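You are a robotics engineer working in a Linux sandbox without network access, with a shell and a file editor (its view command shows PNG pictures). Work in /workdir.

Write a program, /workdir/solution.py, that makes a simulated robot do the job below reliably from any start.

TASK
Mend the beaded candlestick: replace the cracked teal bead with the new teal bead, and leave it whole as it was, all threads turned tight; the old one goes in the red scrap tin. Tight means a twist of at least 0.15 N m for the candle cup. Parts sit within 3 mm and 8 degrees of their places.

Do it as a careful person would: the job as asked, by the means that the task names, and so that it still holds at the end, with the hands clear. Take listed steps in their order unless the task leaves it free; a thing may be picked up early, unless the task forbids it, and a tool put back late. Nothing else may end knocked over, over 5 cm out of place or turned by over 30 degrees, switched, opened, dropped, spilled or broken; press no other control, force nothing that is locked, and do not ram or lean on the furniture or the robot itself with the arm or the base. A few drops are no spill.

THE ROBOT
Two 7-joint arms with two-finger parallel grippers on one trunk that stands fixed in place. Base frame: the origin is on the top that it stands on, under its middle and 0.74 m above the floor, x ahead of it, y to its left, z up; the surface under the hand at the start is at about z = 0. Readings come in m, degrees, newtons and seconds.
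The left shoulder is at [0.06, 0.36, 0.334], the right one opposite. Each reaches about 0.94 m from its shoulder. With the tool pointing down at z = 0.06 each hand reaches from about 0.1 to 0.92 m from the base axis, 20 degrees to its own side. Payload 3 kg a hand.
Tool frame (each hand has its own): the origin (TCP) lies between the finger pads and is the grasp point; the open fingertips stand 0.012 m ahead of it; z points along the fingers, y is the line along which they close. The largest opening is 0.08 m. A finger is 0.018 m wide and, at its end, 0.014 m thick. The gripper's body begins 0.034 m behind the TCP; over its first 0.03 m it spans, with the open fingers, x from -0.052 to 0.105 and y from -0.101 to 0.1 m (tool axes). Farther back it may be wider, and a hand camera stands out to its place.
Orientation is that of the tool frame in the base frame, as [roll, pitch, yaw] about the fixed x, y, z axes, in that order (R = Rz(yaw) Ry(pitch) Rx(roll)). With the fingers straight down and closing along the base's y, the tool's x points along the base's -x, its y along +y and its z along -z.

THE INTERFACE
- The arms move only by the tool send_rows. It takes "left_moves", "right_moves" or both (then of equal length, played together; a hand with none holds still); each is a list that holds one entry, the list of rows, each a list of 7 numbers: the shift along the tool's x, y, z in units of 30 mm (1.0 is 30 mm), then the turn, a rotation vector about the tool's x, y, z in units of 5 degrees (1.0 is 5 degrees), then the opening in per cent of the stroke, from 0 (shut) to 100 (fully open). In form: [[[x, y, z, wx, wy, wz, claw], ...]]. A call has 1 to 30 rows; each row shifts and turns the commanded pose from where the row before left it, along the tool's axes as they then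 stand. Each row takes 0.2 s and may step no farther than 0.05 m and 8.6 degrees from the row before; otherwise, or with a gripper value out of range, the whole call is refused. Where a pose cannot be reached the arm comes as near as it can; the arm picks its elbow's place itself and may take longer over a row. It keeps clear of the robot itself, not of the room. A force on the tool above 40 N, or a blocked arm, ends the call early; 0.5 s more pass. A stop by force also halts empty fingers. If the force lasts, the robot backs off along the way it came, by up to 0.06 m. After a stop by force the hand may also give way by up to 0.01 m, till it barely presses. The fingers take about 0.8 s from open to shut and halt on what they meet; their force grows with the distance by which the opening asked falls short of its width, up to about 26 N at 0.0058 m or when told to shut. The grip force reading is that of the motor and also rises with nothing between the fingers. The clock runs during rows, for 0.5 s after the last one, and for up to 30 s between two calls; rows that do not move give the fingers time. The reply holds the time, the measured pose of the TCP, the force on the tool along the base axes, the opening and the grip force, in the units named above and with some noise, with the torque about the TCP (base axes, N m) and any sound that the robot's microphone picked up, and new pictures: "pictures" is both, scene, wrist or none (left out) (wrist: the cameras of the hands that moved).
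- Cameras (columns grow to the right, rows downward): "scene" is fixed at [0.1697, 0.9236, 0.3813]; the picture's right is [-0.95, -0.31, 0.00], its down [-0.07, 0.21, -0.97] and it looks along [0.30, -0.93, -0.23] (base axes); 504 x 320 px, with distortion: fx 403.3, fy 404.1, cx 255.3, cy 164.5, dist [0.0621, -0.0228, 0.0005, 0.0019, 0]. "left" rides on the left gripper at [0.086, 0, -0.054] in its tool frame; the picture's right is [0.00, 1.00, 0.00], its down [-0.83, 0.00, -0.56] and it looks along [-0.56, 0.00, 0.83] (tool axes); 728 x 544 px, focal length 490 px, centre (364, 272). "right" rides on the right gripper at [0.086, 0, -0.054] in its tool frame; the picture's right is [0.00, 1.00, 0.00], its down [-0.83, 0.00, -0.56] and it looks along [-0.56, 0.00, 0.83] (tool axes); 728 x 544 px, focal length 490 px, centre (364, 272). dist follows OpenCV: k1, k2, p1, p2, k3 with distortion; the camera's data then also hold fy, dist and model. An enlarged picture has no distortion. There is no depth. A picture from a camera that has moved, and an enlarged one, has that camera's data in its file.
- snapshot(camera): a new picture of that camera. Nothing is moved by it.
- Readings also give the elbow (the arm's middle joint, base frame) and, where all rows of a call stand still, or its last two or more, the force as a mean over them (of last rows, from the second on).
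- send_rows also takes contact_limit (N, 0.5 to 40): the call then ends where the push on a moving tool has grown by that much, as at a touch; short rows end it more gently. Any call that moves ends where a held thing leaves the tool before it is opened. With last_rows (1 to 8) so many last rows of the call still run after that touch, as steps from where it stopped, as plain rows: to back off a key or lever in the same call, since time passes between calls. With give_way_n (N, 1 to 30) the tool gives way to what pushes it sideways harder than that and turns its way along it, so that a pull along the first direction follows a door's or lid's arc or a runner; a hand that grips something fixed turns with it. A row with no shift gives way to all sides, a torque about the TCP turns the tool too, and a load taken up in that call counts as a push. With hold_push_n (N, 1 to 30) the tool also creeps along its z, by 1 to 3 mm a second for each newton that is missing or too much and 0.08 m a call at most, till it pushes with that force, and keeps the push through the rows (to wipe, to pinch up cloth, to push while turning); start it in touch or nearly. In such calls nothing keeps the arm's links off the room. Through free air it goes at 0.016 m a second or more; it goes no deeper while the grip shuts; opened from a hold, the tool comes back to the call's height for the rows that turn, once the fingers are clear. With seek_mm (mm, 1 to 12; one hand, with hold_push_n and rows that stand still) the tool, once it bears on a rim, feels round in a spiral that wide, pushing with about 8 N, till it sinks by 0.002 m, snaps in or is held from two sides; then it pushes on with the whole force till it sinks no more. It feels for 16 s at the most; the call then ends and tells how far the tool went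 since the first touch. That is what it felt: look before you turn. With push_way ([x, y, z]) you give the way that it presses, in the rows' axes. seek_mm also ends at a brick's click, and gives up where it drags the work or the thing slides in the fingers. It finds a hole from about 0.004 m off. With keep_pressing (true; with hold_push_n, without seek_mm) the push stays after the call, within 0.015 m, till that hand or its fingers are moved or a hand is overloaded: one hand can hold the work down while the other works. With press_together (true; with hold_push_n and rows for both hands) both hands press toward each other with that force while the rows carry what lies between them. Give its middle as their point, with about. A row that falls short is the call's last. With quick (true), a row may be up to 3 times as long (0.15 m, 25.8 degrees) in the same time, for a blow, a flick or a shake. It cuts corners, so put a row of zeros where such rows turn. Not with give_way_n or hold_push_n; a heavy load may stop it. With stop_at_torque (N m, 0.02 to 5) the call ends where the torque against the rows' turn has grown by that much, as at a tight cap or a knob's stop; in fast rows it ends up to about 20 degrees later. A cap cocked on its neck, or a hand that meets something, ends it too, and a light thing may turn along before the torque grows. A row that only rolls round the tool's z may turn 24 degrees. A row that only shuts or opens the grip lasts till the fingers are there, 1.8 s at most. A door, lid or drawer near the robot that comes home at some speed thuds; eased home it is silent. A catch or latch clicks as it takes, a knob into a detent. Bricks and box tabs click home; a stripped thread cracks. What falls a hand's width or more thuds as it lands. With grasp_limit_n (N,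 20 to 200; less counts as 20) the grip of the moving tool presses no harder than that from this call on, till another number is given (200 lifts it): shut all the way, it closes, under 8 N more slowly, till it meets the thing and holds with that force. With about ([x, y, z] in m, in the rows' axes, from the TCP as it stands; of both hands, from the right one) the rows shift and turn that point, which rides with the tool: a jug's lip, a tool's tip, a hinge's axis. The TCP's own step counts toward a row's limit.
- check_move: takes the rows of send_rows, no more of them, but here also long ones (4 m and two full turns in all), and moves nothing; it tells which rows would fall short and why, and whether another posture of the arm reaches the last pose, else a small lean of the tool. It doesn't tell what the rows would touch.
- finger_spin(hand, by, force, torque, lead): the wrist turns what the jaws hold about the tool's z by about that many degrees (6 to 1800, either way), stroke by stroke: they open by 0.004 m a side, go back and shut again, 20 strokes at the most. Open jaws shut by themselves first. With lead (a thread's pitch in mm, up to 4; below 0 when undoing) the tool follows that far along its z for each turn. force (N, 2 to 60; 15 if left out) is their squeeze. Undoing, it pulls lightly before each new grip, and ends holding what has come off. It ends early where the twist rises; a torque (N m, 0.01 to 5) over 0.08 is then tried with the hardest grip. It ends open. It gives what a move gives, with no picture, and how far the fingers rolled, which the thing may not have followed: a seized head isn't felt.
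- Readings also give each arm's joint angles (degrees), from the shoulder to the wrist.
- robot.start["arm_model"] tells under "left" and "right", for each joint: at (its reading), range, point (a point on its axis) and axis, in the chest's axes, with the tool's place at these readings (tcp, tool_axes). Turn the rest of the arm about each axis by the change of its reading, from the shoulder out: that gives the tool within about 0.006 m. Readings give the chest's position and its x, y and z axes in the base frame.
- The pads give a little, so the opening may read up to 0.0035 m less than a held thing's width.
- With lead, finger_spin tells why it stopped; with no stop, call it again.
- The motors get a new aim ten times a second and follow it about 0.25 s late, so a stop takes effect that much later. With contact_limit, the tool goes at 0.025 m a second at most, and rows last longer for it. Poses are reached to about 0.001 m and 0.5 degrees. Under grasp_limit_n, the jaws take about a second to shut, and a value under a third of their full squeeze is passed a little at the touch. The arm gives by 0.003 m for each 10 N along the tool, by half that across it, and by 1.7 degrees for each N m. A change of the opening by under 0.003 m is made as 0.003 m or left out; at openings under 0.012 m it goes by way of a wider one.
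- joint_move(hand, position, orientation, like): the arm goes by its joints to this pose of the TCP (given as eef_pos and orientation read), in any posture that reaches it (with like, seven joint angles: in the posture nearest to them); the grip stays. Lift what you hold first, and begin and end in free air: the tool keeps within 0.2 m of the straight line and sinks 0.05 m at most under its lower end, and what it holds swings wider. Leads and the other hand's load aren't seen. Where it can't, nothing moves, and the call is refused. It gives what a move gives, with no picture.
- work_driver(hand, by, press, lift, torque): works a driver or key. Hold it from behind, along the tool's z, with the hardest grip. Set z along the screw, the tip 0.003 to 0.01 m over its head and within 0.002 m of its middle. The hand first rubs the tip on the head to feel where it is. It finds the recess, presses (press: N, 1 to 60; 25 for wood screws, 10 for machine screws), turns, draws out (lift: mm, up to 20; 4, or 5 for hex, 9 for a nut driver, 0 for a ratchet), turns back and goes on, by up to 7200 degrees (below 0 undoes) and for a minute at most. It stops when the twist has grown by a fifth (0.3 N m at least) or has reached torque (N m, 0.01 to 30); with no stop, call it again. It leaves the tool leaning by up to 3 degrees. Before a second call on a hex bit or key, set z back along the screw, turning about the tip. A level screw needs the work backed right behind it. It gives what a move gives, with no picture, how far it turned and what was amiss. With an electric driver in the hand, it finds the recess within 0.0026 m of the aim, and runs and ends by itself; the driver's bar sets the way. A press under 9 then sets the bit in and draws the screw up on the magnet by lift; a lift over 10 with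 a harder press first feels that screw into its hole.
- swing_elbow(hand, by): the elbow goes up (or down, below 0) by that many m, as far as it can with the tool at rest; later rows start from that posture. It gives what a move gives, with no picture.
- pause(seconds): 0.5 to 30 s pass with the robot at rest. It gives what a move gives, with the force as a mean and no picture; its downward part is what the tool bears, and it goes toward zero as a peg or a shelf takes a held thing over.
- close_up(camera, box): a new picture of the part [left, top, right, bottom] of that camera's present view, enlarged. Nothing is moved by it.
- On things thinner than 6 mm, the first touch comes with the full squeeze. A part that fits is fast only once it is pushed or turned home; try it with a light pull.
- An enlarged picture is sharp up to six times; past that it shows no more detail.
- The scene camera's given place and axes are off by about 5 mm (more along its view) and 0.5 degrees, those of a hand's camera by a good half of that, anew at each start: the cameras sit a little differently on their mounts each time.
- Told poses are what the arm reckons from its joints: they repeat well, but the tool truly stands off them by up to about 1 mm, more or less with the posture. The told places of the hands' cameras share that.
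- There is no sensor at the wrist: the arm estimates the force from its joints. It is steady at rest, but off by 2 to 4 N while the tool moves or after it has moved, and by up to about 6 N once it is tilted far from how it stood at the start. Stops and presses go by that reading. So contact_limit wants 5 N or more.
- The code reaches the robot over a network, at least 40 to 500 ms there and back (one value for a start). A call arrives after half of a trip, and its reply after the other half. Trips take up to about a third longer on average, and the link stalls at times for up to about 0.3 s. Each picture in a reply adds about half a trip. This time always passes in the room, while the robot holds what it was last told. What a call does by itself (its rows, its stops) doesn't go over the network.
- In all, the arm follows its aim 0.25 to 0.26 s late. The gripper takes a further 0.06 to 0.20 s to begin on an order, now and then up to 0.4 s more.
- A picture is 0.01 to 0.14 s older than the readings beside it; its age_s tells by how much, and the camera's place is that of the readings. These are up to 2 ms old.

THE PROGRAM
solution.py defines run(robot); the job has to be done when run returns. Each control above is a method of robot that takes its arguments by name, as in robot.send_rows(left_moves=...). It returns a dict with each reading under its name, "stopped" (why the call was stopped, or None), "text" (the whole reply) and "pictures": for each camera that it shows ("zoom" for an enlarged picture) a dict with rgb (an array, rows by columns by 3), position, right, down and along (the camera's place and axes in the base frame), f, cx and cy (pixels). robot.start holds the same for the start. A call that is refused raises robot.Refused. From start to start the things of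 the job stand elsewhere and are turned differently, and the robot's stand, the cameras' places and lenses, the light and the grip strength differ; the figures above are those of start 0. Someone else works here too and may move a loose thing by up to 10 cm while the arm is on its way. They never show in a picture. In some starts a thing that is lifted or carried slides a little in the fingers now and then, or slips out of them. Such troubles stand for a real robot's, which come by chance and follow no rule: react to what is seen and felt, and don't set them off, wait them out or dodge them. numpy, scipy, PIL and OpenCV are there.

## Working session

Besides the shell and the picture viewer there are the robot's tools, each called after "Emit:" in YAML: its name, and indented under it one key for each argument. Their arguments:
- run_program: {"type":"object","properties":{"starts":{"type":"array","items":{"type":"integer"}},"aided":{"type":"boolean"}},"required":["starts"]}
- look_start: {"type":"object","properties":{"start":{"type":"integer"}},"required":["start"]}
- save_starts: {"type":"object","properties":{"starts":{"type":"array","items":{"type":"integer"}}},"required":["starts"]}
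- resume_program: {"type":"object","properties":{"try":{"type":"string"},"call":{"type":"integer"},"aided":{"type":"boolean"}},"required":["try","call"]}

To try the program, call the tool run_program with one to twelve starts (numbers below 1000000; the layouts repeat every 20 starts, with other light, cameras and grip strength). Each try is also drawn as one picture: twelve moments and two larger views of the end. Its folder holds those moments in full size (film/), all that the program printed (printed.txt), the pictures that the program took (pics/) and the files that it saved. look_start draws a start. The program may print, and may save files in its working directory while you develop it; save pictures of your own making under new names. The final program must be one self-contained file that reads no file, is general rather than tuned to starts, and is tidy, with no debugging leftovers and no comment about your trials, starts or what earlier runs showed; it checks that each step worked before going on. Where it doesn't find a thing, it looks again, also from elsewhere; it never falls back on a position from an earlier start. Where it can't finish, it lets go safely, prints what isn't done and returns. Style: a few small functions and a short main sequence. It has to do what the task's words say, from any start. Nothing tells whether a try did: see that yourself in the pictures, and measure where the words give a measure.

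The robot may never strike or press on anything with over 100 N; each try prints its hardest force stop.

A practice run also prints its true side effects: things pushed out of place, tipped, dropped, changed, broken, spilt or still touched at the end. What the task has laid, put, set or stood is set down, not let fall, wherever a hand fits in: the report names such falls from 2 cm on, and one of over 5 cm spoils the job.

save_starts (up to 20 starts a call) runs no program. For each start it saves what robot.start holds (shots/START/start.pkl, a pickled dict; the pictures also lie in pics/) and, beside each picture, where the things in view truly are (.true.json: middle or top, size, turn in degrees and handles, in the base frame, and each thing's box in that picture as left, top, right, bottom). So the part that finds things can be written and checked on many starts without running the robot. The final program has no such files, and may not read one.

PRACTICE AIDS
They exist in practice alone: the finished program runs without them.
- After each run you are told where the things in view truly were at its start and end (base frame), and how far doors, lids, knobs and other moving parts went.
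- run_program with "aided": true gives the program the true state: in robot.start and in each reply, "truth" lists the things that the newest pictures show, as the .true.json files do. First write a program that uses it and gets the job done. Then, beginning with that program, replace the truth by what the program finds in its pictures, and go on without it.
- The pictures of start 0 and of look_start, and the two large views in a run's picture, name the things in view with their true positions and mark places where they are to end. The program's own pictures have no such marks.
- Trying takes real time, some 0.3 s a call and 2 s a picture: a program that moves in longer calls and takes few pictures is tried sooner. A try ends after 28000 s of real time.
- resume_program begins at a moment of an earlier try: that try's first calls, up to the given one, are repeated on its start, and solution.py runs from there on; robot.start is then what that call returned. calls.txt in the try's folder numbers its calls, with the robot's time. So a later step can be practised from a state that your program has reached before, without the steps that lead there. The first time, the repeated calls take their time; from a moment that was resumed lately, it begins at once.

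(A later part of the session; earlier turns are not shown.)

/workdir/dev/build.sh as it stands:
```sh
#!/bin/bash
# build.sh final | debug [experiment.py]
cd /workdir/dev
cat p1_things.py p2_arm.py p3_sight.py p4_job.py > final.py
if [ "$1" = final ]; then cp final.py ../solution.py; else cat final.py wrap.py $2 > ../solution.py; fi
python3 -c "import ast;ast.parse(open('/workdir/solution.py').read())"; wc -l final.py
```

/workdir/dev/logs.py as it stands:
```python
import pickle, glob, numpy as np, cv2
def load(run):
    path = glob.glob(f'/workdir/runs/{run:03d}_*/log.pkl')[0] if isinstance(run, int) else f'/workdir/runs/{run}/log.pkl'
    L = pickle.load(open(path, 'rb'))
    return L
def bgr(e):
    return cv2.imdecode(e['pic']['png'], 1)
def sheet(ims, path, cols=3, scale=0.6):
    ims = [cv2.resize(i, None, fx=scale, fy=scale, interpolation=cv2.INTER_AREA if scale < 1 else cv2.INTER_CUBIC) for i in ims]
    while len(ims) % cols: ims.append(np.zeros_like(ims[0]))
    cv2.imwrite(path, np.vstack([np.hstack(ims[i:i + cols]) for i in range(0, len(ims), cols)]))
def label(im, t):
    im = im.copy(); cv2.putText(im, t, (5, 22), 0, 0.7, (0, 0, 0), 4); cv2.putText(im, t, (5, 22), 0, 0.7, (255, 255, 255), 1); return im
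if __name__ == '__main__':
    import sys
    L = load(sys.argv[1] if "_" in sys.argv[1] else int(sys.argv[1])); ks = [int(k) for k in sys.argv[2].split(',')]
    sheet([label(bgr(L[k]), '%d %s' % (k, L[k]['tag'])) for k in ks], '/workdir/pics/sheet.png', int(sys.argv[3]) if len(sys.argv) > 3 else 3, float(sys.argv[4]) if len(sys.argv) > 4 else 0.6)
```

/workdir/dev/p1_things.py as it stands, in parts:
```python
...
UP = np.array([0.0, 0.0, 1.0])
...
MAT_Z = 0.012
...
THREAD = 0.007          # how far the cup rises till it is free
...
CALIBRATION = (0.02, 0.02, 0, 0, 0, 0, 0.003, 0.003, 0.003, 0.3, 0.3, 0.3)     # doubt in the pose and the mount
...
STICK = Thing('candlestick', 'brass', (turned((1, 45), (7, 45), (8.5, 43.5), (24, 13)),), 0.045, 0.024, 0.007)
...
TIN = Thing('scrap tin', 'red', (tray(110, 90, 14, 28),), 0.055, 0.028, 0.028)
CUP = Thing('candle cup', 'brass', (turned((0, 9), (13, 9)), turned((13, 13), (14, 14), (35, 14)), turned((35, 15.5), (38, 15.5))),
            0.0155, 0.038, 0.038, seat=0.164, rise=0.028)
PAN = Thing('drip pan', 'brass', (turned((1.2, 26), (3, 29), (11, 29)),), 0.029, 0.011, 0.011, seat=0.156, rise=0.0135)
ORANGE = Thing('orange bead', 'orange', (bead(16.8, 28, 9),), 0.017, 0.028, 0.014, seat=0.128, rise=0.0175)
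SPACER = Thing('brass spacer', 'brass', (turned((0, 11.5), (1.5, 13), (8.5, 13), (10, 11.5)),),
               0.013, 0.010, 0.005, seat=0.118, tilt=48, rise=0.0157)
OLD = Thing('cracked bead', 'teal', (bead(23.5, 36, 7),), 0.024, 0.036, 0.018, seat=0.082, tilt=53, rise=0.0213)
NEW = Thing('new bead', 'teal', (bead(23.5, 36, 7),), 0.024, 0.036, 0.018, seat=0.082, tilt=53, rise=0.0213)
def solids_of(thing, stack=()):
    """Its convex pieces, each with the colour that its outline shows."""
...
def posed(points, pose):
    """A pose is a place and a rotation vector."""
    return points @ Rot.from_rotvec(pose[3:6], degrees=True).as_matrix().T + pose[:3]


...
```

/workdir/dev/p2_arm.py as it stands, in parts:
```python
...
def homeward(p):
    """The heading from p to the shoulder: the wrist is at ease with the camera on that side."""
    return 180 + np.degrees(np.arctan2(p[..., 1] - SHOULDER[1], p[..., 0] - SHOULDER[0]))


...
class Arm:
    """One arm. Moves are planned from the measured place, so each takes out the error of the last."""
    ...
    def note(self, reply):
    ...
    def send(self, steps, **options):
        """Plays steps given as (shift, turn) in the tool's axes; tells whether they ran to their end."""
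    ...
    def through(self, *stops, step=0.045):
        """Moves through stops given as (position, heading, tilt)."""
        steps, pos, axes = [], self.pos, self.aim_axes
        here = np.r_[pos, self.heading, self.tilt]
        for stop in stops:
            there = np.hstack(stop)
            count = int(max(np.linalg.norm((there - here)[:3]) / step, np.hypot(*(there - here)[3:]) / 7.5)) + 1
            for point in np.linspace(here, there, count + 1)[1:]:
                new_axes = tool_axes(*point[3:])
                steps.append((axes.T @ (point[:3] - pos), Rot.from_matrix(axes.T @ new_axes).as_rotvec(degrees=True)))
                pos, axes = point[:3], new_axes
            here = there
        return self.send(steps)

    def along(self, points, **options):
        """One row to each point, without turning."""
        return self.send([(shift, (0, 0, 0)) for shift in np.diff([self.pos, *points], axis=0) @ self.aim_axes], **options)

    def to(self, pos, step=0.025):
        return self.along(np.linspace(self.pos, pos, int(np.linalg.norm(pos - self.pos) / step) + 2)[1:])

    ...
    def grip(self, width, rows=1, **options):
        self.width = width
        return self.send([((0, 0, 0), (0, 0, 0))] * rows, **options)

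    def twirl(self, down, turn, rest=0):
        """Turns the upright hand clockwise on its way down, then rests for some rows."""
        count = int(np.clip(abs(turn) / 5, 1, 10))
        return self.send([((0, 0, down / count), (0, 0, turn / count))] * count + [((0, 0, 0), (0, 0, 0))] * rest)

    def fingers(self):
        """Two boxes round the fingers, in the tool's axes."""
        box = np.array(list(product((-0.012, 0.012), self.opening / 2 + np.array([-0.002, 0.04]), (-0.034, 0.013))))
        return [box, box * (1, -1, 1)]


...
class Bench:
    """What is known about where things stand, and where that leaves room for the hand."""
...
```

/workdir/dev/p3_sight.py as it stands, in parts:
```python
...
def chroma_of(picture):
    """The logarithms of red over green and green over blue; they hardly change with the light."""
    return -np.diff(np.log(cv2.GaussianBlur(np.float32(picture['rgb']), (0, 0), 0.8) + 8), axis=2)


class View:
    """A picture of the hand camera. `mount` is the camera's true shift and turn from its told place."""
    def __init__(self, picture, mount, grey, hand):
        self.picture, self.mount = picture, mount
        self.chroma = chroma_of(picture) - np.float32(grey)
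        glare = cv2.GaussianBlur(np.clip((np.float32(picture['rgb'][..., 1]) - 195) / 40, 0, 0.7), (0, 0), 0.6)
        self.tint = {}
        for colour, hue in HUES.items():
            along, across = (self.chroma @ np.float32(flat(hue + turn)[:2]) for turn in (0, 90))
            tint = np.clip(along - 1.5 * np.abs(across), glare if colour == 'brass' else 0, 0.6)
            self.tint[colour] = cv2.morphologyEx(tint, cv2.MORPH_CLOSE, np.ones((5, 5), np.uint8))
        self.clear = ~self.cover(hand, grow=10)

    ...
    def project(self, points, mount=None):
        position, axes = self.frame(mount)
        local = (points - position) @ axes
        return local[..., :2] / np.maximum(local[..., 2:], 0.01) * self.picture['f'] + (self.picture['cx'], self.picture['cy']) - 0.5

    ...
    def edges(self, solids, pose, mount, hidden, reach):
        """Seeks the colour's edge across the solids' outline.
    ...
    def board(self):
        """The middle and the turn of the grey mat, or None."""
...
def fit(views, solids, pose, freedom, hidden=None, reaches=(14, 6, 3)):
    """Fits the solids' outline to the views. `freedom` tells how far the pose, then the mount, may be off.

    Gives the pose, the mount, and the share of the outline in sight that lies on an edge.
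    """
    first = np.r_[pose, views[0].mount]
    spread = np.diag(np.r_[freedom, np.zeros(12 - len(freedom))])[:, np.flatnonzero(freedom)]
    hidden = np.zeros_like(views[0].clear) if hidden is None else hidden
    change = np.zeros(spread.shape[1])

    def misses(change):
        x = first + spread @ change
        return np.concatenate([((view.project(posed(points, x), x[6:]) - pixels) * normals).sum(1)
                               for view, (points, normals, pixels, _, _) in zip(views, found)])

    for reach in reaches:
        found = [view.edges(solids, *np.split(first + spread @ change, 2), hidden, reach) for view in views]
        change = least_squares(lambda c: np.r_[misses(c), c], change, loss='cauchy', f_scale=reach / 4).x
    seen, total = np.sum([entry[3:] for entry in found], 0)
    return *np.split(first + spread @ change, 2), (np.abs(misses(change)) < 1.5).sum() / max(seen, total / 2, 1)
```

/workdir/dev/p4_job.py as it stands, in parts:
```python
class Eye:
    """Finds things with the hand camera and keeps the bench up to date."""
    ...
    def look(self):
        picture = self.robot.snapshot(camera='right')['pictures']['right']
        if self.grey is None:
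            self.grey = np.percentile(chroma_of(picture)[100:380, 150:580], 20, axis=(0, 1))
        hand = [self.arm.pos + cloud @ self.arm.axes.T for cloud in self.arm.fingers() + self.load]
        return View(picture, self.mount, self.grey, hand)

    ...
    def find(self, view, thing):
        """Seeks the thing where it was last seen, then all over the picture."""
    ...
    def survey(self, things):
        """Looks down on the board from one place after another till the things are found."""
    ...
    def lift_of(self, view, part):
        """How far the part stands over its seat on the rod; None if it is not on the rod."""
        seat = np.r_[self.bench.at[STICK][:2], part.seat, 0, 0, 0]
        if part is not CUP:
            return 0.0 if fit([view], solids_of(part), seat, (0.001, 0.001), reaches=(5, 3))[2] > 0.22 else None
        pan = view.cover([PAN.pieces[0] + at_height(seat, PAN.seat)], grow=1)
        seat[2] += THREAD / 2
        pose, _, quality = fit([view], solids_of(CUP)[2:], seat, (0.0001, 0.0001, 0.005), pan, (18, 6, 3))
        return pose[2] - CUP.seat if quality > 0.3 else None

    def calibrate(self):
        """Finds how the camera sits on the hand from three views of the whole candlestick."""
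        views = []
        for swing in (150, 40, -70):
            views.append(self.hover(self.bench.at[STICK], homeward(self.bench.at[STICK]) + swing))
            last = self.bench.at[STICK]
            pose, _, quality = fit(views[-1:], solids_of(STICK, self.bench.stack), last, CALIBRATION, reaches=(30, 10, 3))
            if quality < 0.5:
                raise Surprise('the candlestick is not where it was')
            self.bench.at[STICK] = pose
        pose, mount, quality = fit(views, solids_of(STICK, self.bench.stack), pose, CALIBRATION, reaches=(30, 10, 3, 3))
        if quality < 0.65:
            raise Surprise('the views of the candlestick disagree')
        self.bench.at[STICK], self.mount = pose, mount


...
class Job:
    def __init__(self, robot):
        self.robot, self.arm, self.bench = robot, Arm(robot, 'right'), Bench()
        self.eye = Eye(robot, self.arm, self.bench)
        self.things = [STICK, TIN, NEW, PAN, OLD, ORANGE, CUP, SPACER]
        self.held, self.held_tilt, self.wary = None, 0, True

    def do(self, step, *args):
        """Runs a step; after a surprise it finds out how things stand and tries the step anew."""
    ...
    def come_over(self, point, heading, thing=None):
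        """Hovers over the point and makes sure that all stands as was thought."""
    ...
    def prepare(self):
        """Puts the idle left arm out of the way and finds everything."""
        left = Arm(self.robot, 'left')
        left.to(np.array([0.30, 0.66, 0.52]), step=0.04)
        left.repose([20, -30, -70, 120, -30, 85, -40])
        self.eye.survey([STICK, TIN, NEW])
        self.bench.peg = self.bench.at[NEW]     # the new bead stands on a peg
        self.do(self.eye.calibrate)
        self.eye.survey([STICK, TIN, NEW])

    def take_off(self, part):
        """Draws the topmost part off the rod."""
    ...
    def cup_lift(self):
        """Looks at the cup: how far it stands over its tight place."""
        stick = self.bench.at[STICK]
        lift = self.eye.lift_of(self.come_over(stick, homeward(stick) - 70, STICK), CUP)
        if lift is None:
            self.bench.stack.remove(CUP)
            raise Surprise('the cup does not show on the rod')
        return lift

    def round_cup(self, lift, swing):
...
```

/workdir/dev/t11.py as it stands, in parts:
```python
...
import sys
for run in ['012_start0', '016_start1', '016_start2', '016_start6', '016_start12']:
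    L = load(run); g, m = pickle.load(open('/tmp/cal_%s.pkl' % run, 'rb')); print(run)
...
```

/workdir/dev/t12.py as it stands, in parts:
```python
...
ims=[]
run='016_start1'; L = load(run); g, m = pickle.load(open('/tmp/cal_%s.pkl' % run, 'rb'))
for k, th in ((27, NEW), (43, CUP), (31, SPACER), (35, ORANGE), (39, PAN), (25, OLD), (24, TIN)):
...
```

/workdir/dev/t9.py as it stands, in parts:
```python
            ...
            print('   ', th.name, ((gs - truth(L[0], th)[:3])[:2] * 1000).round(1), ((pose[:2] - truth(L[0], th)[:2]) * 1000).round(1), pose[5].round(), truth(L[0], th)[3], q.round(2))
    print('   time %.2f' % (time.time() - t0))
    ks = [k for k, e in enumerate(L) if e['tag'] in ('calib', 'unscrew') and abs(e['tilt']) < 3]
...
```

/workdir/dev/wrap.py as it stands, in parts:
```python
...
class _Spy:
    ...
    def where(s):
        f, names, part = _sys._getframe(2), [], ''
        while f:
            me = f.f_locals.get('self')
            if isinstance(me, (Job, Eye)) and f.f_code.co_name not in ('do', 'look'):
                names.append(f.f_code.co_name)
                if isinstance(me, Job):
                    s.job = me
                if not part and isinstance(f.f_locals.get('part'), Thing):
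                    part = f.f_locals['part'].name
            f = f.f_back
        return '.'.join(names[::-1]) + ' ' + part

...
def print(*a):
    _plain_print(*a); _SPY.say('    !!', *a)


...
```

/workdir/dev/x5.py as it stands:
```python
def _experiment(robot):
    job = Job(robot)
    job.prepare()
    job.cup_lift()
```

Emit:
run_program:
  starts: [3,4]
  aided: true

```text
start 3: the program ran to its end; ended at 27 s after 15 calls; force stops 0; side effects: none; picture: runs/021_start3/film.png
truly, at the start (base frame, m): candlestick foot middle [0.289, 0.11, 0.093], turned -86.0 degrees; brass spacer middle [0.289, 0.11, 0.041], turned -86.0 degrees; large white bead middle [0.289, 0.11, 0.064], turned -86.0 degrees; new teal bead middle [0.322, 0.226, 0.03], turned -87.0 degrees; brass spacer middle [0.289, 0.11, 0.123], turned -86.0 degrees; large orange bead middle [0.289, 0.11, 0.142], turned -86.0 degrees; drip pan middle [0.289, 0.11, 0.161], turned -86.0 degrees; candle cup middle [0.289, 0.11, 0.183], turned -86.0 degrees; cracked teal bead middle [0.289, 0.11, 0.1], turned -86.0 degrees; scrap tin top [0.383, -0.02, 0.016], turned -33.0 degrees; candlestick leaflet middle [0.622, 0.062, 0.133], turned -90.0 degrees; red scrap tin middle [0.383, -0.02, 0.026], turned -33.0 degrees
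truly, at the end (base frame, m): candlestick foot middle [0.289, 0.11, 0.093], turned -86.0 degrees; brass spacer middle [0.289, 0.11, 0.041], turned -86.0 degrees; large white bead middle [0.289, 0.11, 0.064], turned -86.0 degrees; new teal bead middle [0.322, 0.226, 0.03], turned -87.0 degrees; brass spacer middle [0.289, 0.11, 0.123], turned -86.0 degrees; large orange bead middle [0.289, 0.11, 0.142], turned -86.0 degrees; drip pan middle [0.289, 0.11, 0.161], turned -86.0 degrees; candle cup middle [0.289, 0.11, 0.183], turned -86.0 degrees; cracked teal bead middle [0.289, 0.11, 0.1], turned -86.0 degrees; scrap tin top [0.383, -0.02, 0.016], turned -33.0 degrees; repair board middle [0.35, 0.057, 0.012], turned -87.0 degrees; red scrap tin middle [0.383, -0.02, 0.026], turned -33.0 degrees; candlestick leaflet middle [0.622, 0.062, 0.133], turned -90.0 degrees

start 4: the program ran to its end; ended at 26 s after 15 calls; force stops 0; side effects: none; picture: runs/021_start4/film.png
truly, at the start (base frame, m): candlestick foot middle [0.405, 0.243, 0.093], turned -77.0 degrees; brass spacer middle [0.405, 0.243, 0.041], turned -77.0 degrees; large white bead middle [0.405, 0.243, 0.064], turned -77.0 degrees; new teal bead middle [0.331, 0.335, 0.03], turned -94.0 degrees; brass spacer middle [0.405, 0.243, 0.123], turned -77.0 degrees; large orange bead middle [0.405, 0.243, 0.142], turned -77.0 degrees; drip pan middle [0.405, 0.243, 0.161], turned -77.0 degrees; candle cup middle [0.405, 0.243, 0.183], turned -77.0 degrees; cracked teal bead middle [0.405, 0.243, 0.1], turned -77.0 degrees; scrap tin top [0.349, 0.102, 0.016], turned -111.0 degrees; candlestick leaflet middle [0.609, 0.173, 0.133], turned -89.0 degrees; red scrap tin middle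 [0.349, 0.102, 0.026], turned -111.0 degrees; repair board middle [0.339, 0.164, 0.012], turned -94.0 degrees
truly, at the end (base frame, m): candlestick foot middle [0.405, 0.243, 0.093], turned -77.0 degrees; brass spacer middle [0.405, 0.243, 0.041], turned -77.0 degrees; large white bead middle [0.405, 0.243, 0.064], turned -77.0 degrees; new teal bead middle [0.331, 0.335, 0.03], turned -94.0 degrees; brass spacer middle [0.405, 0.243, 0.123], turned -77.0 degrees; large orange bead middle [0.405, 0.243, 0.142], turned -77.0 degrees; drip pan middle [0.405, 0.243, 0.161], turned -77.0 degrees; candle cup middle [0.405, 0.243, 0.183], turned -77.0 degrees; cracked teal bead middle [0.405, 0.243, 0.1], turned -77.0 degrees; scrap tin top [0.349, 0.102, 0.016], turned -111.0 degrees; repair board middle [0.339, 0.164, 0.012], turned -94.0 degrees; candlestick leaflet middle [0.609, 0.173, 0.133], turned -89.0 degrees; red scrap tin middle [0.349, 0.102, 0.026], turned -111.0 degrees
```

```bash
cd /workdir/runs; cat 021_start3/debug.txt | cut -c1-220; grep '#' 021_start4/debug.txt
```

```text
  1 t=2 prepare  l[300.6 660.2 519.5] h180/-0 F[-1 -1 1] Tz0.18 op79.9/0 q[-12 -36 -27 120 -15 92 -35]  ~ foot 289,110,93 t0 y-86 | new 322,226,30 t0 y-87 | spacer 289,110,123 t0 y-86 | orange 289,110,142 t0 y-86 | pan 2
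  2 t=4 prepare  l[300.1 660.6 519.5] h180/0 F[-0 -1 1] Tz0.01 op79.9/0 q[23 -53 -44 118 -34 103 -16]  ~ 
  3 t=7 prepare.survey  r[340.1 90.0 530.9] h180/27 F[-0 -3 2] Tz-0.29 op79.9/0 q[33 7 18 80 20 109 55]  ~ 
  4 SHOT 0 prepare.survey  ~ 
    # find candlestick True [292.9 111.3  12. ] q[0.94]
    # find scrap tin True [385.7 -18.7  12. ] q[0.21, 1.0]
    # find new bead True [325.4 226.4  12. ] q[1.0]
  5 t=13 prepare.traced.calibrate.hover  r[293.3 111.2 245.1] h34/-0 F[1 -0 2] Tz-0.02 op79.9/0 q[38 3 26 129 -2 48 -149]  ~ 
  6 SHOT 1 prepare.traced.calibrate.hover  ~ 
  7 t=17 prepare.traced.calibrate.hover  r[285.5 109.9 244.2] h284/-0 F[0 -0 1] Tz0.01 op79.9/0 q[40 2 24 130 -1 48 -39]  ~ 
  8 SHOT 2 prepare.traced.calibrate.hover  ~ 
  9 t=21 prepare.traced.calibrate.hover  r[288.2 111.3 246.6] h174/-0 F[1 -2 -0] Tz-0.06 op79.9/0 q[41 2 23 130 -1 48 71]  ~ 
 10 SHOT 3 prepare.traced.calibrate.hover  ~ 
    # calibrate [-1. -1. -6.] [ 0.19  0.39 -0.99] q[0.88, 0.93, 0.86, 0.89]
 11 t=24 prepare.survey  r[340.7 88.8 529.1] h180/27 F[-0 -1 1] Tz-0.08 op79.9/0 q[34 7 17 81 19 109 55]  ~ 
 12 SHOT 4 prepare.survey  ~ 
    # find candlestick True [288.7 113.7  12. ] q[0.91]
    # find scrap tin True [384.8 -15.8  12. ] q[0.99]
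    # find new bead True [319.4 230.8  12. ] q[1.0]
 13 t=26 cup_lift.come_over.hover  r[288.5 114.7 246.3] h174/0 F[0 0 1] Tz-0.02 op79.9/0 q[40 3 24 129 -1 48 71]  ~ 
 14 SHOT 5 cup_lift.come_over.hover  ~ 
    # find candlestick True [288.  109.8  12. ] q[0.75]
    # lift_of candle cup -0.22 q[1.0]
 15 SHOT 6   ~ 
    # find candlestick True [412.3 247.6  12. ] q[0.26, 0.88]
    # find scrap tin True [354.1 104.2  12. ] q[1.0]
    # find new bead True [337.2 341.1  12. ] q[1.0]
    # calibrate [-0.8 -2.4  3.6] [ 0.18  0.22 -1.04] q[0.88, 0.93, 0.71, 0.84]
    # find candlestick True [404.7 248.3  12. ] q[0.88]
    # find scrap tin True [349.3 105.   12. ] q[1.0]
    # find new bead True [328.2 339.8  12. ] q[1.0]
    # find candlestick True [405.7 243.8  12. ] q[0.66, 0.64, 0.09, 0.09, 0.08]
    # lift_of candle cup -0.37 q[0.34]
```

```bash
cd /workdir/dev; cat > vt.py <<'EOF'
import pickle, glob, time, sys
from logs import load, bgr, sheet, label
for _f in ('p1_things', 'p2_arm', 'p3_sight', 'p4_job'): exec(open('/workdir/dev/%s.py' % _f).read())
np.set_printoptions(suppress=True, linewidth=200)
ALL = {t.name: t for t in (STICK, TIN, CUP, PAN, ORANGE, SPACER, OLD, NEW)}
def mk(e, mount=None, grey=None):
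    pic = dict(e['pic']); pic['rgb'] = bgr(e)[..., ::-1].copy()
    a = Arm.__new__(Arm); a.opening = e['opening']
    hand = [e['pos'] + c @ e['axes'].T for c in a.fingers() + e.get('load', [])]
    grey = e['grey'] if grey is None else grey
    if grey is None: grey = np.percentile(chroma_of(pic)[100:380, 150:580], 20, axis=(0, 1))
    return View(pic, e['mount'] if mount is None else mount, grey, hand)
def bench_of(e):
    b = Bench(); b.board = e['board']; b.at = {ALL[k]: v for k, v in e['at'].items()}; b.stack = [ALL[k] for k in e['stack']]
    return b
def eye_of(e):
    return Eye(None, None, bench_of(e))
TN = {STICK: 'foot', TIN: 'tin', CUP: 'cup', PAN: 'pan', ORANGE: 'orange', SPACER: 'spacer', OLD: 'cracked', NEW: 'new teal'}
def truth(e, thing):
    for t in e['truth'] or []:
        c = t.get('centre') or t['top']
        if TN[thing] in t['name'] and not (thing is SPACER and abs(c[2] - 0.041) < 0.003):
            return np.r_[c, t['yaw'], t.get('tilt', 0)]
XY = (0.02, 0.02)
FULL = [OLD, SPACER, ORANGE, PAN, CUP]
def overlay(v, solids, pose, mount=None, hidden=None, zoom=3, pad=15, size=None):
    mount = v.mount if mount is None else mount
    hidden = np.zeros_like(v.clear) if hidden is None else hidden
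    pts, n, px, seen, total = v.edges(solids, pose, mount, hidden, 3)
    allp = np.concatenate([v.project(posed(c, pose), mount) for _, c in solids])
    c = (allp.min(0) + allp.max(0)) / 2; half = (allp.max(0) - allp.min(0)).max() / 2 + pad
    size = size or 380; z = size / (2 * half)
    M = np.float32([[z, 0, size / 2 - z * c[0]], [0, z, size / 2 - z * c[1]]])
    im = cv2.warpAffine(v.picture['rgb'][..., ::-1].copy(), M, (size, size), flags=cv2.INTER_CUBIC)
    T = lambda p: np.int32(np.round((p * z + M[:, 2]) * 16))
    for _, cl in solids:
        cv2.polylines(im, [cv2.convexHull(T(v.project(posed(cl, pose), mount)))], True, (255, 0, 0), 1, cv2.LINE_AA, 4)
    for p in T(px): cv2.circle(im, tuple(int(a) for a in p), 20, (0, 255, 0), -1, cv2.LINE_AA, 4)
    return im
EOF
cat > t13.py <<'EOF'
from vt import *
ims=[]
for run in ('021_start3','021_start4'):
    L=load(run)
    for e in L:
        p=e['pic']; print(((p['position'] - e['pos']) @ e['axes'] * 1000).round(1), p['age_s'], end='; ')
    print()
L=load('021_start4'); m=L[5]['mount']; pose=L[4]['at']['candlestick']
for k in (1,2,3):
    v=mk(L[k], m); ims.append(overlay(v, solids_of(STICK, FULL), L[6]['at']['candlestick'], size=620))
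sheet(ims,'../pics/sheet.png',3,1.0)
EOF
python3 t13.py
```

```text
[ 86.6   0.2 -54. ] 0.117; [ 85.6  -0.7 -53.9] 0.105; [ 85.5   0.3 -54.2] 0.124; [ 87.1   0.2 -54.3] 0.133; [ 87.2   1.4 -54.3] 0.111; [ 87.4  -0.1 -53.6] 0.131; [ 87.4  -0.1 -53.6] 0.106; 
[ 86.4   0.9 -53.7] 0.019; [ 86.3  -0.9 -54.8] 0.022; [ 85.1   0.7 -54.3] 0.041; [ 87.    1.1 -54.3] 0.014; [ 86.7   0.7 -53.9] 0.032; [ 86.6   0.9 -54. ] 0.023; [ 86.6   0.9 -54. ] 0.036; 
```

View /workdir/pics/sheet.png

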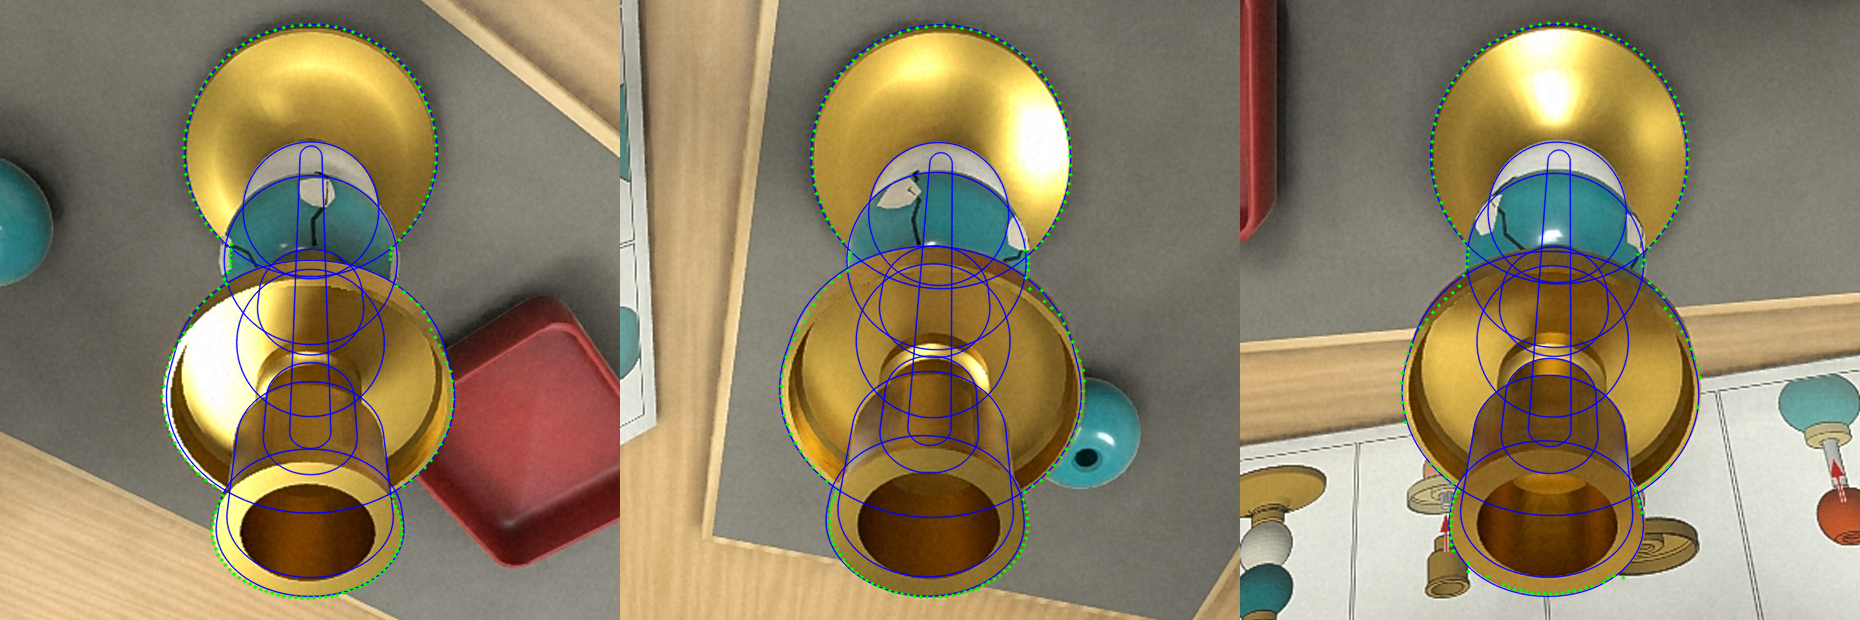

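```bash
cd /workdir/dev; python3 - <<'EOF'
s=open('p3_sight.py').read()
s=s.replace("picture['rgb'][..., 1]) - 195) / 40, 0, 0.7)","picture['rgb'][..., 1]) - 222) / 30, 0, 1)")
old=s[s.index("    for reach in reaches:\n"):s.index("    seen, total = np.sum")]
new='''    def costs(change):
        off = misses(change) * 4 / reach
        weight = reach / 2 * np.sqrt(12 * len(views) / max(len(off), 1))      # neighbouring points err alike
        return np.r_[weight * np.sign(off) * np.sqrt(np.log1p(off ** 2)), change]

    for reach in reaches:
        found = [view.edges(solids, *np.split(first + spread @ change, 2), hidden, reach) for view in views]
        change = least_squares(costs, change).x
'''
s=s.replace(old,new)
open('p3_sight.py','w').write(s)
s=open('p2_arm.py').read()
s=s.replace("            here = there\n        return self.send(steps)","            here = there\n        return self.send(steps + [REST] * 3)")
s=s.replace('''    def to(self, pos, step=0.025):
        return self.along(np.linspace(self.pos, pos, int(np.linalg.norm(pos - self.pos) / step) + 2)[1:])''','''    def to(self, pos, step=0.025):
        return self.along([*np.linspace(self.pos, pos, int(np.linalg.norm(pos - self.pos) / step) + 2)[1:], pos, pos])''')
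s=s.replace("[((0, 0, 0), (0, 0, 0))] * rows","[REST] * rows").replace("[((0, 0, 0), (0, 0, 0))] * rest","[REST] * rest")
open('p2_arm.py','w').write(s)
s=open('p1_things.py').read()
s=s.replace("HUES =","REST = ((0, 0, 0), (0, 0, 0))\nHUES =")
open('p1_things.py','w').write(s)
s=open('p4_job.py').read()
s=s.replace("        picture = self.robot.snapshot(camera='right')['pictures']['right']\n","        self.arm.note(self.robot.snapshot(camera='right'))\n        picture = self.arm.reply['pictures']['right']\n")
s=s.replace("for swing in (150, 40, -70):","for swing in (-70, 150, 30):")
s=s.replace("self.come_over(stick, homeward(stick) - 70, STICK), CUP)","self.come_over(stick, homeward(stick) + 30, STICK), CUP)")
s=s.replace("        return lift\n","        return lift - self.tight_lift\n")
s=s.replace("self.held, self.held_tilt, self.wary = None, 0, True","self.held, self.held_tilt, self.wary, self.tight_lift = None, 0, True, 0.0")
s=s.replace("        self.do(self.eye.calibrate)\n        self.eye.survey([STICK, TIN, NEW])\n","        self.do(self.eye.calibrate)\n        self.eye.survey([STICK, TIN, NEW])\n        self.tight_lift = self.do(self.cup_lift)\n")
open('p4_job.py','w').write(s)
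s=open('wrap.py').read()
s=s.replace("not in ('do', 'look')","not in ('do', 'look', 'traced')")
open('wrap.py','w').write(s)
EOF
cat > t14.py <<'EOF'
from vt import *
for run in ['012_start0', '016_start1', '016_start2', '016_start6', '016_start12', '021_start3', '021_start4']:
    L = load(run); m0 = np.zeros(6)
    g = np.percentile(chroma_of(dict(rgb=bgr(L[0])[..., ::-1]))[100:380, 150:580], 20, axis=(0, 1))
    ks = [k for k, e in enumerate(L) if ('calib' in e['tag'] or e['tag'] == 'unscrew') and abs(e['tilt']) < 3]
    t0 = time.time(); t = truth(L[ks[0]], STICK)
    pose, m, q = fit([mk(L[k], m0, g) for k in ks], solids_of(STICK, FULL), np.r_[t[:2] + 0.003, MAT_Z, 0, 0, 0], CALIBRATION, reaches=(30, 10, 3, 3))
    print(run, g.round(3), (m[:3] * 1000).round(2), m[3:].round(2), ((pose[:2] - t[:2]) * 1000).round(1), q.round(2), 'time %.2f' % (time.time() - t0), end=' lifts ')
    for k in ks:
        b = Bench(); b.board = mk(L[0], m, g).board(); b.at[STICK] = pose; ey = Eye(None, None, b); v = mk(L[k], m, g); ey.find(v, STICK); l = ey.lift_of(v, CUP); print(l and round(l * 1000, 2), ((b.at[STICK] - pose)[:2] * 1000).round(1), end=' ')
    print()
EOF
python3 t14.py; sed -i 's/    job.cup_lift()//' x5.py; ./build.sh debug
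```

```text
012_start0 [-0.001  0.056] [ 1.12 -4.53 -1.13] [ 0.26 -0.06 -0.04] [-0.2 -0.7] 0.87 time 0.25 lifts -0.18 [-0.2  0.1] -0.17 [0.  0.1] -4.07 [-0. -0.] 0.02 [ 0.2 -0.1] 
016_start1 [0.025 0.084] [-4.19  1.67 -1.45] [ 0.11 -0.03  0.05] [0.5 0.6] 0.9 time 0.19 lifts 0.03 [-0.1  0.1] -0.27 [ 0.1 -0. ] -0.1 [0.2 0.1] 
016_start2 [0.053 0.069] [-2.01  1.14 -0.01] [0.   0.16 0.13] [0.1 1. ] 0.9 time 0.16 lifts 0.04 [0. 0.] -0.29 [-0.1  0.1] 0.13 [0.1 0.1] 
016_start6 [0.041 0.106] [ 1.91 -2.28 -2.94] [-0.03  0.01 -0.05] [ 0.1 -1.4] 0.9 time 0.16 lifts -0.05 [-0.2 -0.1] -0.04 [ 0.  -0.2] -0.15 [0.1 0.1] 
016_start12 [0.021 0.072] [ 0.9  -0.32  0.13] [-0.07  0.19  0.13] [-0.8 -1.1] 0.9 time 0.16 lifts -0.2 [-0.2 -0. ] -0.19 [-0. -0.] 0.2 [-0.  0.] 
021_start3 [-0.004  0.045] [ 0.54 -0.99 -5.99] [ 0.19 -0.17 -0.17] [-0.8 -0.1] 0.86 time 0.18 lifts 0.07 [-0.1 -0.1] -0.32 [ 0.  -0.1] 0.07 [0. 0.] 
021_start4 [0.019 0.091] [ 0.54 -2.49  3.56] [ 0.16 -0.28 -0.3 ] [0.2 1. ] 0.87 time 0.18 lifts 0.3 [0.1 0.1] -0.09 [ 0.1 -0. ] -0.25 [ 0.2 -0. ] 
850 final.py
```

```bash
cd /workdir/dev; python3 - <<'EOF'
s=open('p4_job.py').read()
old=s[s.index("        seat[2] += THREAD / 2\n"):s.index("        return pose[2] - CUP.seat")]
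new='''        fits = [fit([view], solids_of(CUP)[2:], seat + np.r_[UP * lift, 0, 0, 0], (0.0001, 0.0001, 0.005), pan, (7, 3, 3))
                for lift in np.linspace(0, THREAD, 3)]
        pose, _, quality = max(fits, key=lambda entry: entry[2])
'''
s=s.replace(old,new)
open('p4_job.py','w').write(s)
EOF
python3 t14.py | head -1; ./build.sh debug
```

```text
012_start0 [-0.001  0.056] [ 1.12 -4.53 -1.13] [ 0.26 -0.06 -0.04] [-0.2 -0.7] 0.87 time 0.25 lifts -0.18 [-0.2  0.1] -0.17 [0.  0.1] 0.15 [-0. -0.] 0.01 [ 0.2 -0.1] 
851 final.py
```

Emit:
run_program:
  starts: [0,1,3,4]
  aided: true

```text
start 0: the program crashed; ended at 7 s after 4 calls; force stops 0; side effects: none; picture: runs/022_start0/film.png
truly, at the start (base frame, m): candlestick foot middle [0.336, 0.146, 0.093], turned -118.0 degrees; brass spacer middle [0.336, 0.146, 0.041], turned -118.0 degrees; large white bead middle [0.336, 0.146, 0.064], turned -118.0 degrees; new teal bead middle [0.32, 0.331, 0.03], turned -97.0 degrees; brass spacer middle [0.336, 0.146, 0.123], turned -118.0 degrees; large orange bead middle [0.336, 0.146, 0.142], turned -118.0 degrees; drip pan middle [0.336, 0.146, 0.161], turned -118.0 degrees; candle cup middle [0.336, 0.146, 0.183], turned -118.0 degrees; cracked teal bead middle [0.336, 0.146, 0.1], turned -118.0 degrees; candlestick leaflet middle [0.618, 0.148, 0.133], turned -91.0 degrees; red scrap tin middle [0.336, -0.054, 0.026], turned -97.0 degrees; repair board middle [0.321, 0.16, 0.012], turned -97.0 degrees
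truly, at the end (base frame, m): candlestick foot middle [0.336, 0.146, 0.093], turned -118.0 degrees; brass spacer middle [0.336, 0.146, 0.041], turned -118.0 degrees; large white bead middle [0.336, 0.146, 0.064], turned -118.0 degrees; new teal bead middle [0.32, 0.331, 0.03], turned -97.0 degrees; brass spacer middle [0.336, 0.146, 0.123], turned -118.0 degrees; large orange bead middle [0.336, 0.146, 0.142], turned -118.0 degrees; drip pan middle [0.336, 0.146, 0.161], turned -118.0 degrees; candle cup middle [0.336, 0.146, 0.183], turned -118.0 degrees; cracked teal bead middle [0.336, 0.146, 0.1], turned -118.0 degrees; scrap tin top [0.336, -0.054, 0.016], turned -97.0 degrees
Traceback (most recent call last):
  File "solution.py", line 952, in run
    (globals().get('_experiment') or _plain_run)(_SPY)
    ~~~~~~~~~~~~~~~~~~~~~~~~~~~~~~~~~~~~~~~~~~~~^^^^^^
  File "solution.py", line 844, in run
    job.prepare()
    ~~~~~~~~~~~^^
  File "solution.py", line 657, in prepare
    self.eye.survey([STICK, TIN, NEW])
    ~~~~~~~~~~~~~~~^^^^^^^^^^^^^^^^^^^
  File "solution.py", line 514, in survey
    view = self.look()
  File "solution.py", line 478, in look
    self.arm.note(self.robot.snapshot(camera='right'))
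    ~~~~~~~~~~~~~^^^^^^^^^^^^^^^^^^^^^^^^^^^^^^^^^^^^^
  File "solution.py", line 132, in note
    self.pos = np.array(reply[self.name + '_eef_pos'])
                        ~~~~~^^^^^^^^^^^^^^^^^^^^^^^^
KeyError: 'right_eef_pos'

start 1: the program crashed; ended at 9 s after 4 calls; force stops 0; side effects: none; picture: runs/022_start1/film.png
truly, at the start (base frame, m): candlestick foot middle [0.323, -0.018, 0.093], turned -113.0 degrees; brass spacer middle [0.323, -0.018, 0.041], turned -113.0 degrees; large white bead middle [0.323, -0.018, 0.064], turned -113.0 degrees; new teal bead middle [0.317, 0.182, 0.03], turned -92.0 degrees; brass spacer middle [0.323, -0.018, 0.123], turned -113.0 degrees; large orange bead middle [0.323, -0.018, 0.142], turned -113.0 degrees; drip pan middle [0.323, -0.018, 0.161], turned -113.0 degrees; candle cup middle [0.323, -0.018, 0.183], turned -113.0 degrees; cracked teal bead middle [0.323, -0.018, 0.1], turned -113.0 degrees; scrap tin top [0.364, -0.2, 0.016], turned -92.0 degrees; candlestick leaflet middle [0.593, 0.015, 0.133], turned -87.0 degrees; red scrap tin middle [0.364, -0.2, 0.026], turned -92.0 degrees
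truly, at the end (base frame, m): candlestick foot middle [0.323, -0.018, 0.093], turned -113.0 degrees; brass spacer middle [0.323, -0.018, 0.041], turned -113.0 degrees; large white bead middle [0.323, -0.018, 0.064], turned -113.0 degrees; new teal bead middle [0.317, 0.182, 0.03], turned -92.0 degrees; brass spacer middle [0.323, -0.018, 0.123], turned -113.0 degrees; large orange bead middle [0.323, -0.018, 0.142], turned -113.0 degrees; drip pan middle [0.323, -0.018, 0.161], turned -113.0 degrees; candle cup middle [0.323, -0.018, 0.183], turned -113.0 degrees; cracked teal bead middle [0.323, -0.018, 0.1], turned -113.0 degrees; scrap tin top [0.364, -0.2, 0.016], turned -92.0 degrees
Traceback (most recent call last):
  File "solution.py", line 952, in run
    (globals().get('_experiment') or _plain_run)(_SPY)
    ~~~~~~~~~~~~~~~~~~~~~~~~~~~~~~~~~~~~~~~~~~~~^^^^^^
  File "solution.py", line 844, in run
    job.prepare()
    ~~~~~~~~~~~^^
  File "solution.py", line 657, in prepare
    self.eye.survey([STICK, TIN, NEW])
    ~~~~~~~~~~~~~~~^^^^^^^^^^^^^^^^^^^
  File "solution.py", line 514, in survey
    view = self.look()
  File "solution.py", line 478, in look
    self.arm.note(self.robot.snapshot(camera='right'))
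    ~~~~~~~~~~~~~^^^^^^^^^^^^^^^^^^^^^^^^^^^^^^^^^^^^^
  File "solution.py", line 132, in note
    self.pos = np.array(reply[self.name + '_eef_pos'])
                        ~~~~~^^^^^^^^^^^^^^^^^^^^^^^^
KeyError: 'right_eef_pos'

start 3: the program crashed; ended at 8 s after 4 calls; force stops 0; side effects: none; picture: runs/022_start3/film.png
truly, at the start (base frame, m): candlestick foot middle [0.289, 0.11, 0.093], turned -86.0 degrees; brass spacer middle [0.289, 0.11, 0.041], turned -86.0 degrees; large white bead middle [0.289, 0.11, 0.064], turned -86.0 degrees; new teal bead middle [0.322, 0.226, 0.03], turned -87.0 degrees; brass spacer middle [0.289, 0.11, 0.123], turned -86.0 degrees; large orange bead middle [0.289, 0.11, 0.142], turned -86.0 degrees; drip pan middle [0.289, 0.11, 0.161], turned -86.0 degrees; candle cup middle [0.289, 0.11, 0.183], turned -86.0 degrees; cracked teal bead middle [0.289, 0.11, 0.1], turned -86.0 degrees; scrap tin top [0.383, -0.02, 0.016], turned -33.0 degrees; candlestick leaflet middle [0.622, 0.062, 0.133], turned -90.0 degrees; red scrap tin middle [0.383, -0.02, 0.026], turned -33.0 degrees
truly, at the end (base frame, m): candlestick foot middle [0.289, 0.11, 0.093], turned -86.0 degrees; brass spacer middle [0.289, 0.11, 0.041], turned -86.0 degrees; large white bead middle [0.289, 0.11, 0.064], turned -86.0 degrees; new teal bead middle [0.322, 0.226, 0.03], turned -87.0 degrees; brass spacer middle [0.289, 0.11, 0.123], turned -86.0 degrees; large orange bead middle [0.289, 0.11, 0.142], turned -86.0 degrees; drip pan middle [0.289, 0.11, 0.161], turned -86.0 degrees; candle cup middle [0.289, 0.11, 0.183], turned -86.0 degrees; cracked teal bead middle [0.289, 0.11, 0.1], turned -86.0 degrees; scrap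 tin top [0.383, -0.02, 0.016], turned -33.0 degrees
Traceback (most recent call last):
  File "solution.py", line 952, in run
    (globals().get('_experiment') or _plain_run)(_SPY)
    ~~~~~~~~~~~~~~~~~~~~~~~~~~~~~~~~~~~~~~~~~~~~^^^^^^
  File "solution.py", line 844, in run
    job.prepare()
    ~~~~~~~~~~~^^
  File "solution.py", line 657, in prepare
    self.eye.survey([STICK, TIN, NEW])
    ~~~~~~~~~~~~~~~^^^^^^^^^^^^^^^^^^^
  File "solution.py", line 514, in survey
    view = self.look()
  File "solution.py", line 478, in look
    self.arm.note(self.robot.snapshot(camera='right'))
    ~~~~~~~~~~~~~^^^^^^^^^^^^^^^^^^^^^^^^^^^^^^^^^^^^^
  File "solution.py", line 132, in note
    self.pos = np.array(reply[self.name + '_eef_pos'])
                        ~~~~~^^^^^^^^^^^^^^^^^^^^^^^^
KeyError: 'right_eef_pos'

start 4: the program crashed; ended at 7 s after 4 calls; force stops 0; side effects: none; picture: runs/022_start4/film.png
truly, at the start (base frame, m): candlestick foot middle [0.405, 0.243, 0.093], turned -77.0 degrees; brass spacer middle [0.405, 0.243, 0.041], turned -77.0 degrees; large white bead middle [0.405, 0.243, 0.064], turned -77.0 degrees; new teal bead middle [0.331, 0.335, 0.03], turned -94.0 degrees; brass spacer middle [0.405, 0.243, 0.123], turned -77.0 degrees; large orange bead middle [0.405, 0.243, 0.142], turned -77.0 degrees; drip pan middle [0.405, 0.243, 0.161], turned -77.0 degrees; candle cup middle [0.405, 0.243, 0.183], turned -77.0 degrees; cracked teal bead middle [0.405, 0.243, 0.1], turned -77.0 degrees; scrap tin top [0.349, 0.102, 0.016], turned -111.0 degrees; candlestick leaflet middle [0.609, 0.173, 0.133], turned -89.0 degrees; red scrap tin middle [0.349, 0.102, 0.026], turned -111.0 degrees; repair board middle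 [0.339, 0.164, 0.012], turned -94.0 degrees
truly, at the end (base frame, m): candlestick foot middle [0.405, 0.243, 0.093], turned -77.0 degrees; brass spacer middle [0.405, 0.243, 0.041], turned -77.0 degrees; large white bead middle [0.405, 0.243, 0.064], turned -77.0 degrees; new teal bead middle [0.331, 0.335, 0.03], turned -94.0 degrees; brass spacer middle [0.405, 0.243, 0.123], turned -77.0 degrees; large orange bead middle [0.405, 0.243, 0.142], turned -77.0 degrees; drip pan middle [0.405, 0.243, 0.161], turned -77.0 degrees; candle cup middle [0.405, 0.243, 0.183], turned -77.0 degrees; cracked teal bead middle [0.405, 0.243, 0.1], turned -77.0 degrees; scrap tin top [0.349, 0.102, 0.016], turned -111.0 degrees
Traceback (most recent call last):
  File "solution.py", line 952, in run
    (globals().get('_experiment') or _plain_run)(_SPY)
    ~~~~~~~~~~~~~~~~~~~~~~~~~~~~~~~~~~~~~~~~~~~~^^^^^^
  File "solution.py", line 844, in run
    job.prepare()
    ~~~~~~~~~~~^^
  File "solution.py", line 657, in prepare
    self.eye.survey([STICK, TIN, NEW])
    ~~~~~~~~~~~~~~~^^^^^^^^^^^^^^^^^^^
  File "solution.py", line 514, in survey
    view = self.look()
  File "solution.py", line 478, in look
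    self.arm.note(self.robot.snapshot(camera='right'))
    ~~~~~~~~~~~~~^^^^^^^^^^^^^^^^^^^^^^^^^^^^^^^^^^^^^
  File "solution.py", line 132, in note
    self.pos = np.array(reply[self.name + '_eef_pos'])
                        ~~~~~^^^^^^^^^^^^^^^^^^^^^^^^
KeyError: 'right_eef_pos'
```

```bash
cd /workdir/dev; python3 - <<'EOF'
s=open('p4_job.py').read()
s=s.replace("        self.arm.note(self.robot.snapshot(camera='right'))\n        picture = self.arm.reply['pictures']['right']\n","        picture = self.robot.snapshot(camera='right')['pictures']['right']\n")
open('p4_job.py','w').write(s)
EOF
./build.sh debug
```

```text
850 final.py
```

Emit:
run_program:
  starts: [0,3]
  aided: true

```text
start 0: the program ran to its end; ended at 749 s after 421 calls; force stops 0; side effects: none; picture: runs/023_start0/film.png
truly, at the start (base frame, m): candlestick foot middle [0.336, 0.146, 0.093], turned -118.0 degrees; brass spacer middle [0.336, 0.146, 0.041], turned -118.0 degrees; large white bead middle [0.336, 0.146, 0.064], turned -118.0 degrees; new teal bead middle [0.32, 0.331, 0.03], turned -97.0 degrees; brass spacer middle [0.336, 0.146, 0.123], turned -118.0 degrees; large orange bead middle [0.336, 0.146, 0.142], turned -118.0 degrees; drip pan middle [0.336, 0.146, 0.161], turned -118.0 degrees; candle cup middle [0.336, 0.146, 0.183], turned -118.0 degrees; cracked teal bead middle [0.336, 0.146, 0.1], turned -118.0 degrees; candlestick leaflet middle [0.618, 0.148, 0.133], turned -91.0 degrees; red scrap tin middle [0.336, -0.054, 0.026], turned -97.0 degrees; repair board middle [0.321, 0.16, 0.012], turned -97.0 degrees
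truly, at the end (base frame, m): candlestick foot middle [0.338, 0.149, 0.093], turned -140.0 degrees; brass spacer middle [0.338, 0.149, 0.041], turned -141.0 degrees; large white bead middle [0.338, 0.149, 0.064], turned -141.0 degrees; new teal bead middle [0.338, 0.149, 0.1], turned -13.0 degrees; brass spacer middle [0.338, 0.149, 0.123], turned -142.0 degrees; large orange bead middle [0.338, 0.149, 0.142], turned -142.0 degrees; drip pan middle [0.338, 0.149, 0.161], turned -142.0 degrees; candle cup middle [0.338, 0.149, 0.183], turned 37.0 degrees; cracked teal bead middle [0.337, -0.057, 0.037], turned 143.0 degrees; scrap tin top [0.337, -0.053, 0.016], turned -97.0 degrees
Looking again: something has been moved.
Looking again: something has been moved.
Looking again: something has been moved.
Looking again: something has been moved.
Looking again: something has been moved.
Looking again: something has been moved.
The candlestick is mended.

start 3: the program ran to its end; ended at 762 s after 398 calls; force stops 0; side effects: none; picture: runs/023_start3/film.png
truly, at the start (base frame, m): candlestick foot middle [0.289, 0.11, 0.093], turned -86.0 degrees; brass spacer middle [0.289, 0.11, 0.041], turned -86.0 degrees; large white bead middle [0.289, 0.11, 0.064], turned -86.0 degrees; new teal bead middle [0.322, 0.226, 0.03], turned -87.0 degrees; brass spacer middle [0.289, 0.11, 0.123], turned -86.0 degrees; large orange bead middle [0.289, 0.11, 0.142], turned -86.0 degrees; drip pan middle [0.289, 0.11, 0.161], turned -86.0 degrees; candle cup middle [0.289, 0.11, 0.183], turned -86.0 degrees; cracked teal bead middle [0.289, 0.11, 0.1], turned -86.0 degrees; scrap tin top [0.383, -0.02, 0.016], turned -33.0 degrees; candlestick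 leaflet middle [0.622, 0.062, 0.133], turned -90.0 degrees; red scrap tin middle [0.383, -0.02, 0.026], turned -33.0 degrees
truly, at the end (base frame, m): candlestick foot middle [0.285, 0.111, 0.093], turned -102.0 degrees; brass spacer middle [0.285, 0.111, 0.041], turned -102.0 degrees; large white bead middle [0.285, 0.111, 0.064], turned -102.0 degrees; new teal bead middle [0.285, 0.111, 0.1], turned -2.0 degrees; brass spacer middle [0.285, 0.111, 0.123], turned -103.0 degrees; large orange bead middle [0.285, 0.111, 0.142], turned -103.0 degrees; drip pan middle [0.285, 0.111, 0.161], turned -115.0 degrees; candle cup middle [0.285, 0.111, 0.183], turned -73.0 degrees; cracked teal bead middle [0.382, -0.021, 0.037], turned -105.0 degrees; scrap tin top [0.382, -0.02, 0.016], turned -33.0 degrees
The candlestick is mended.
```

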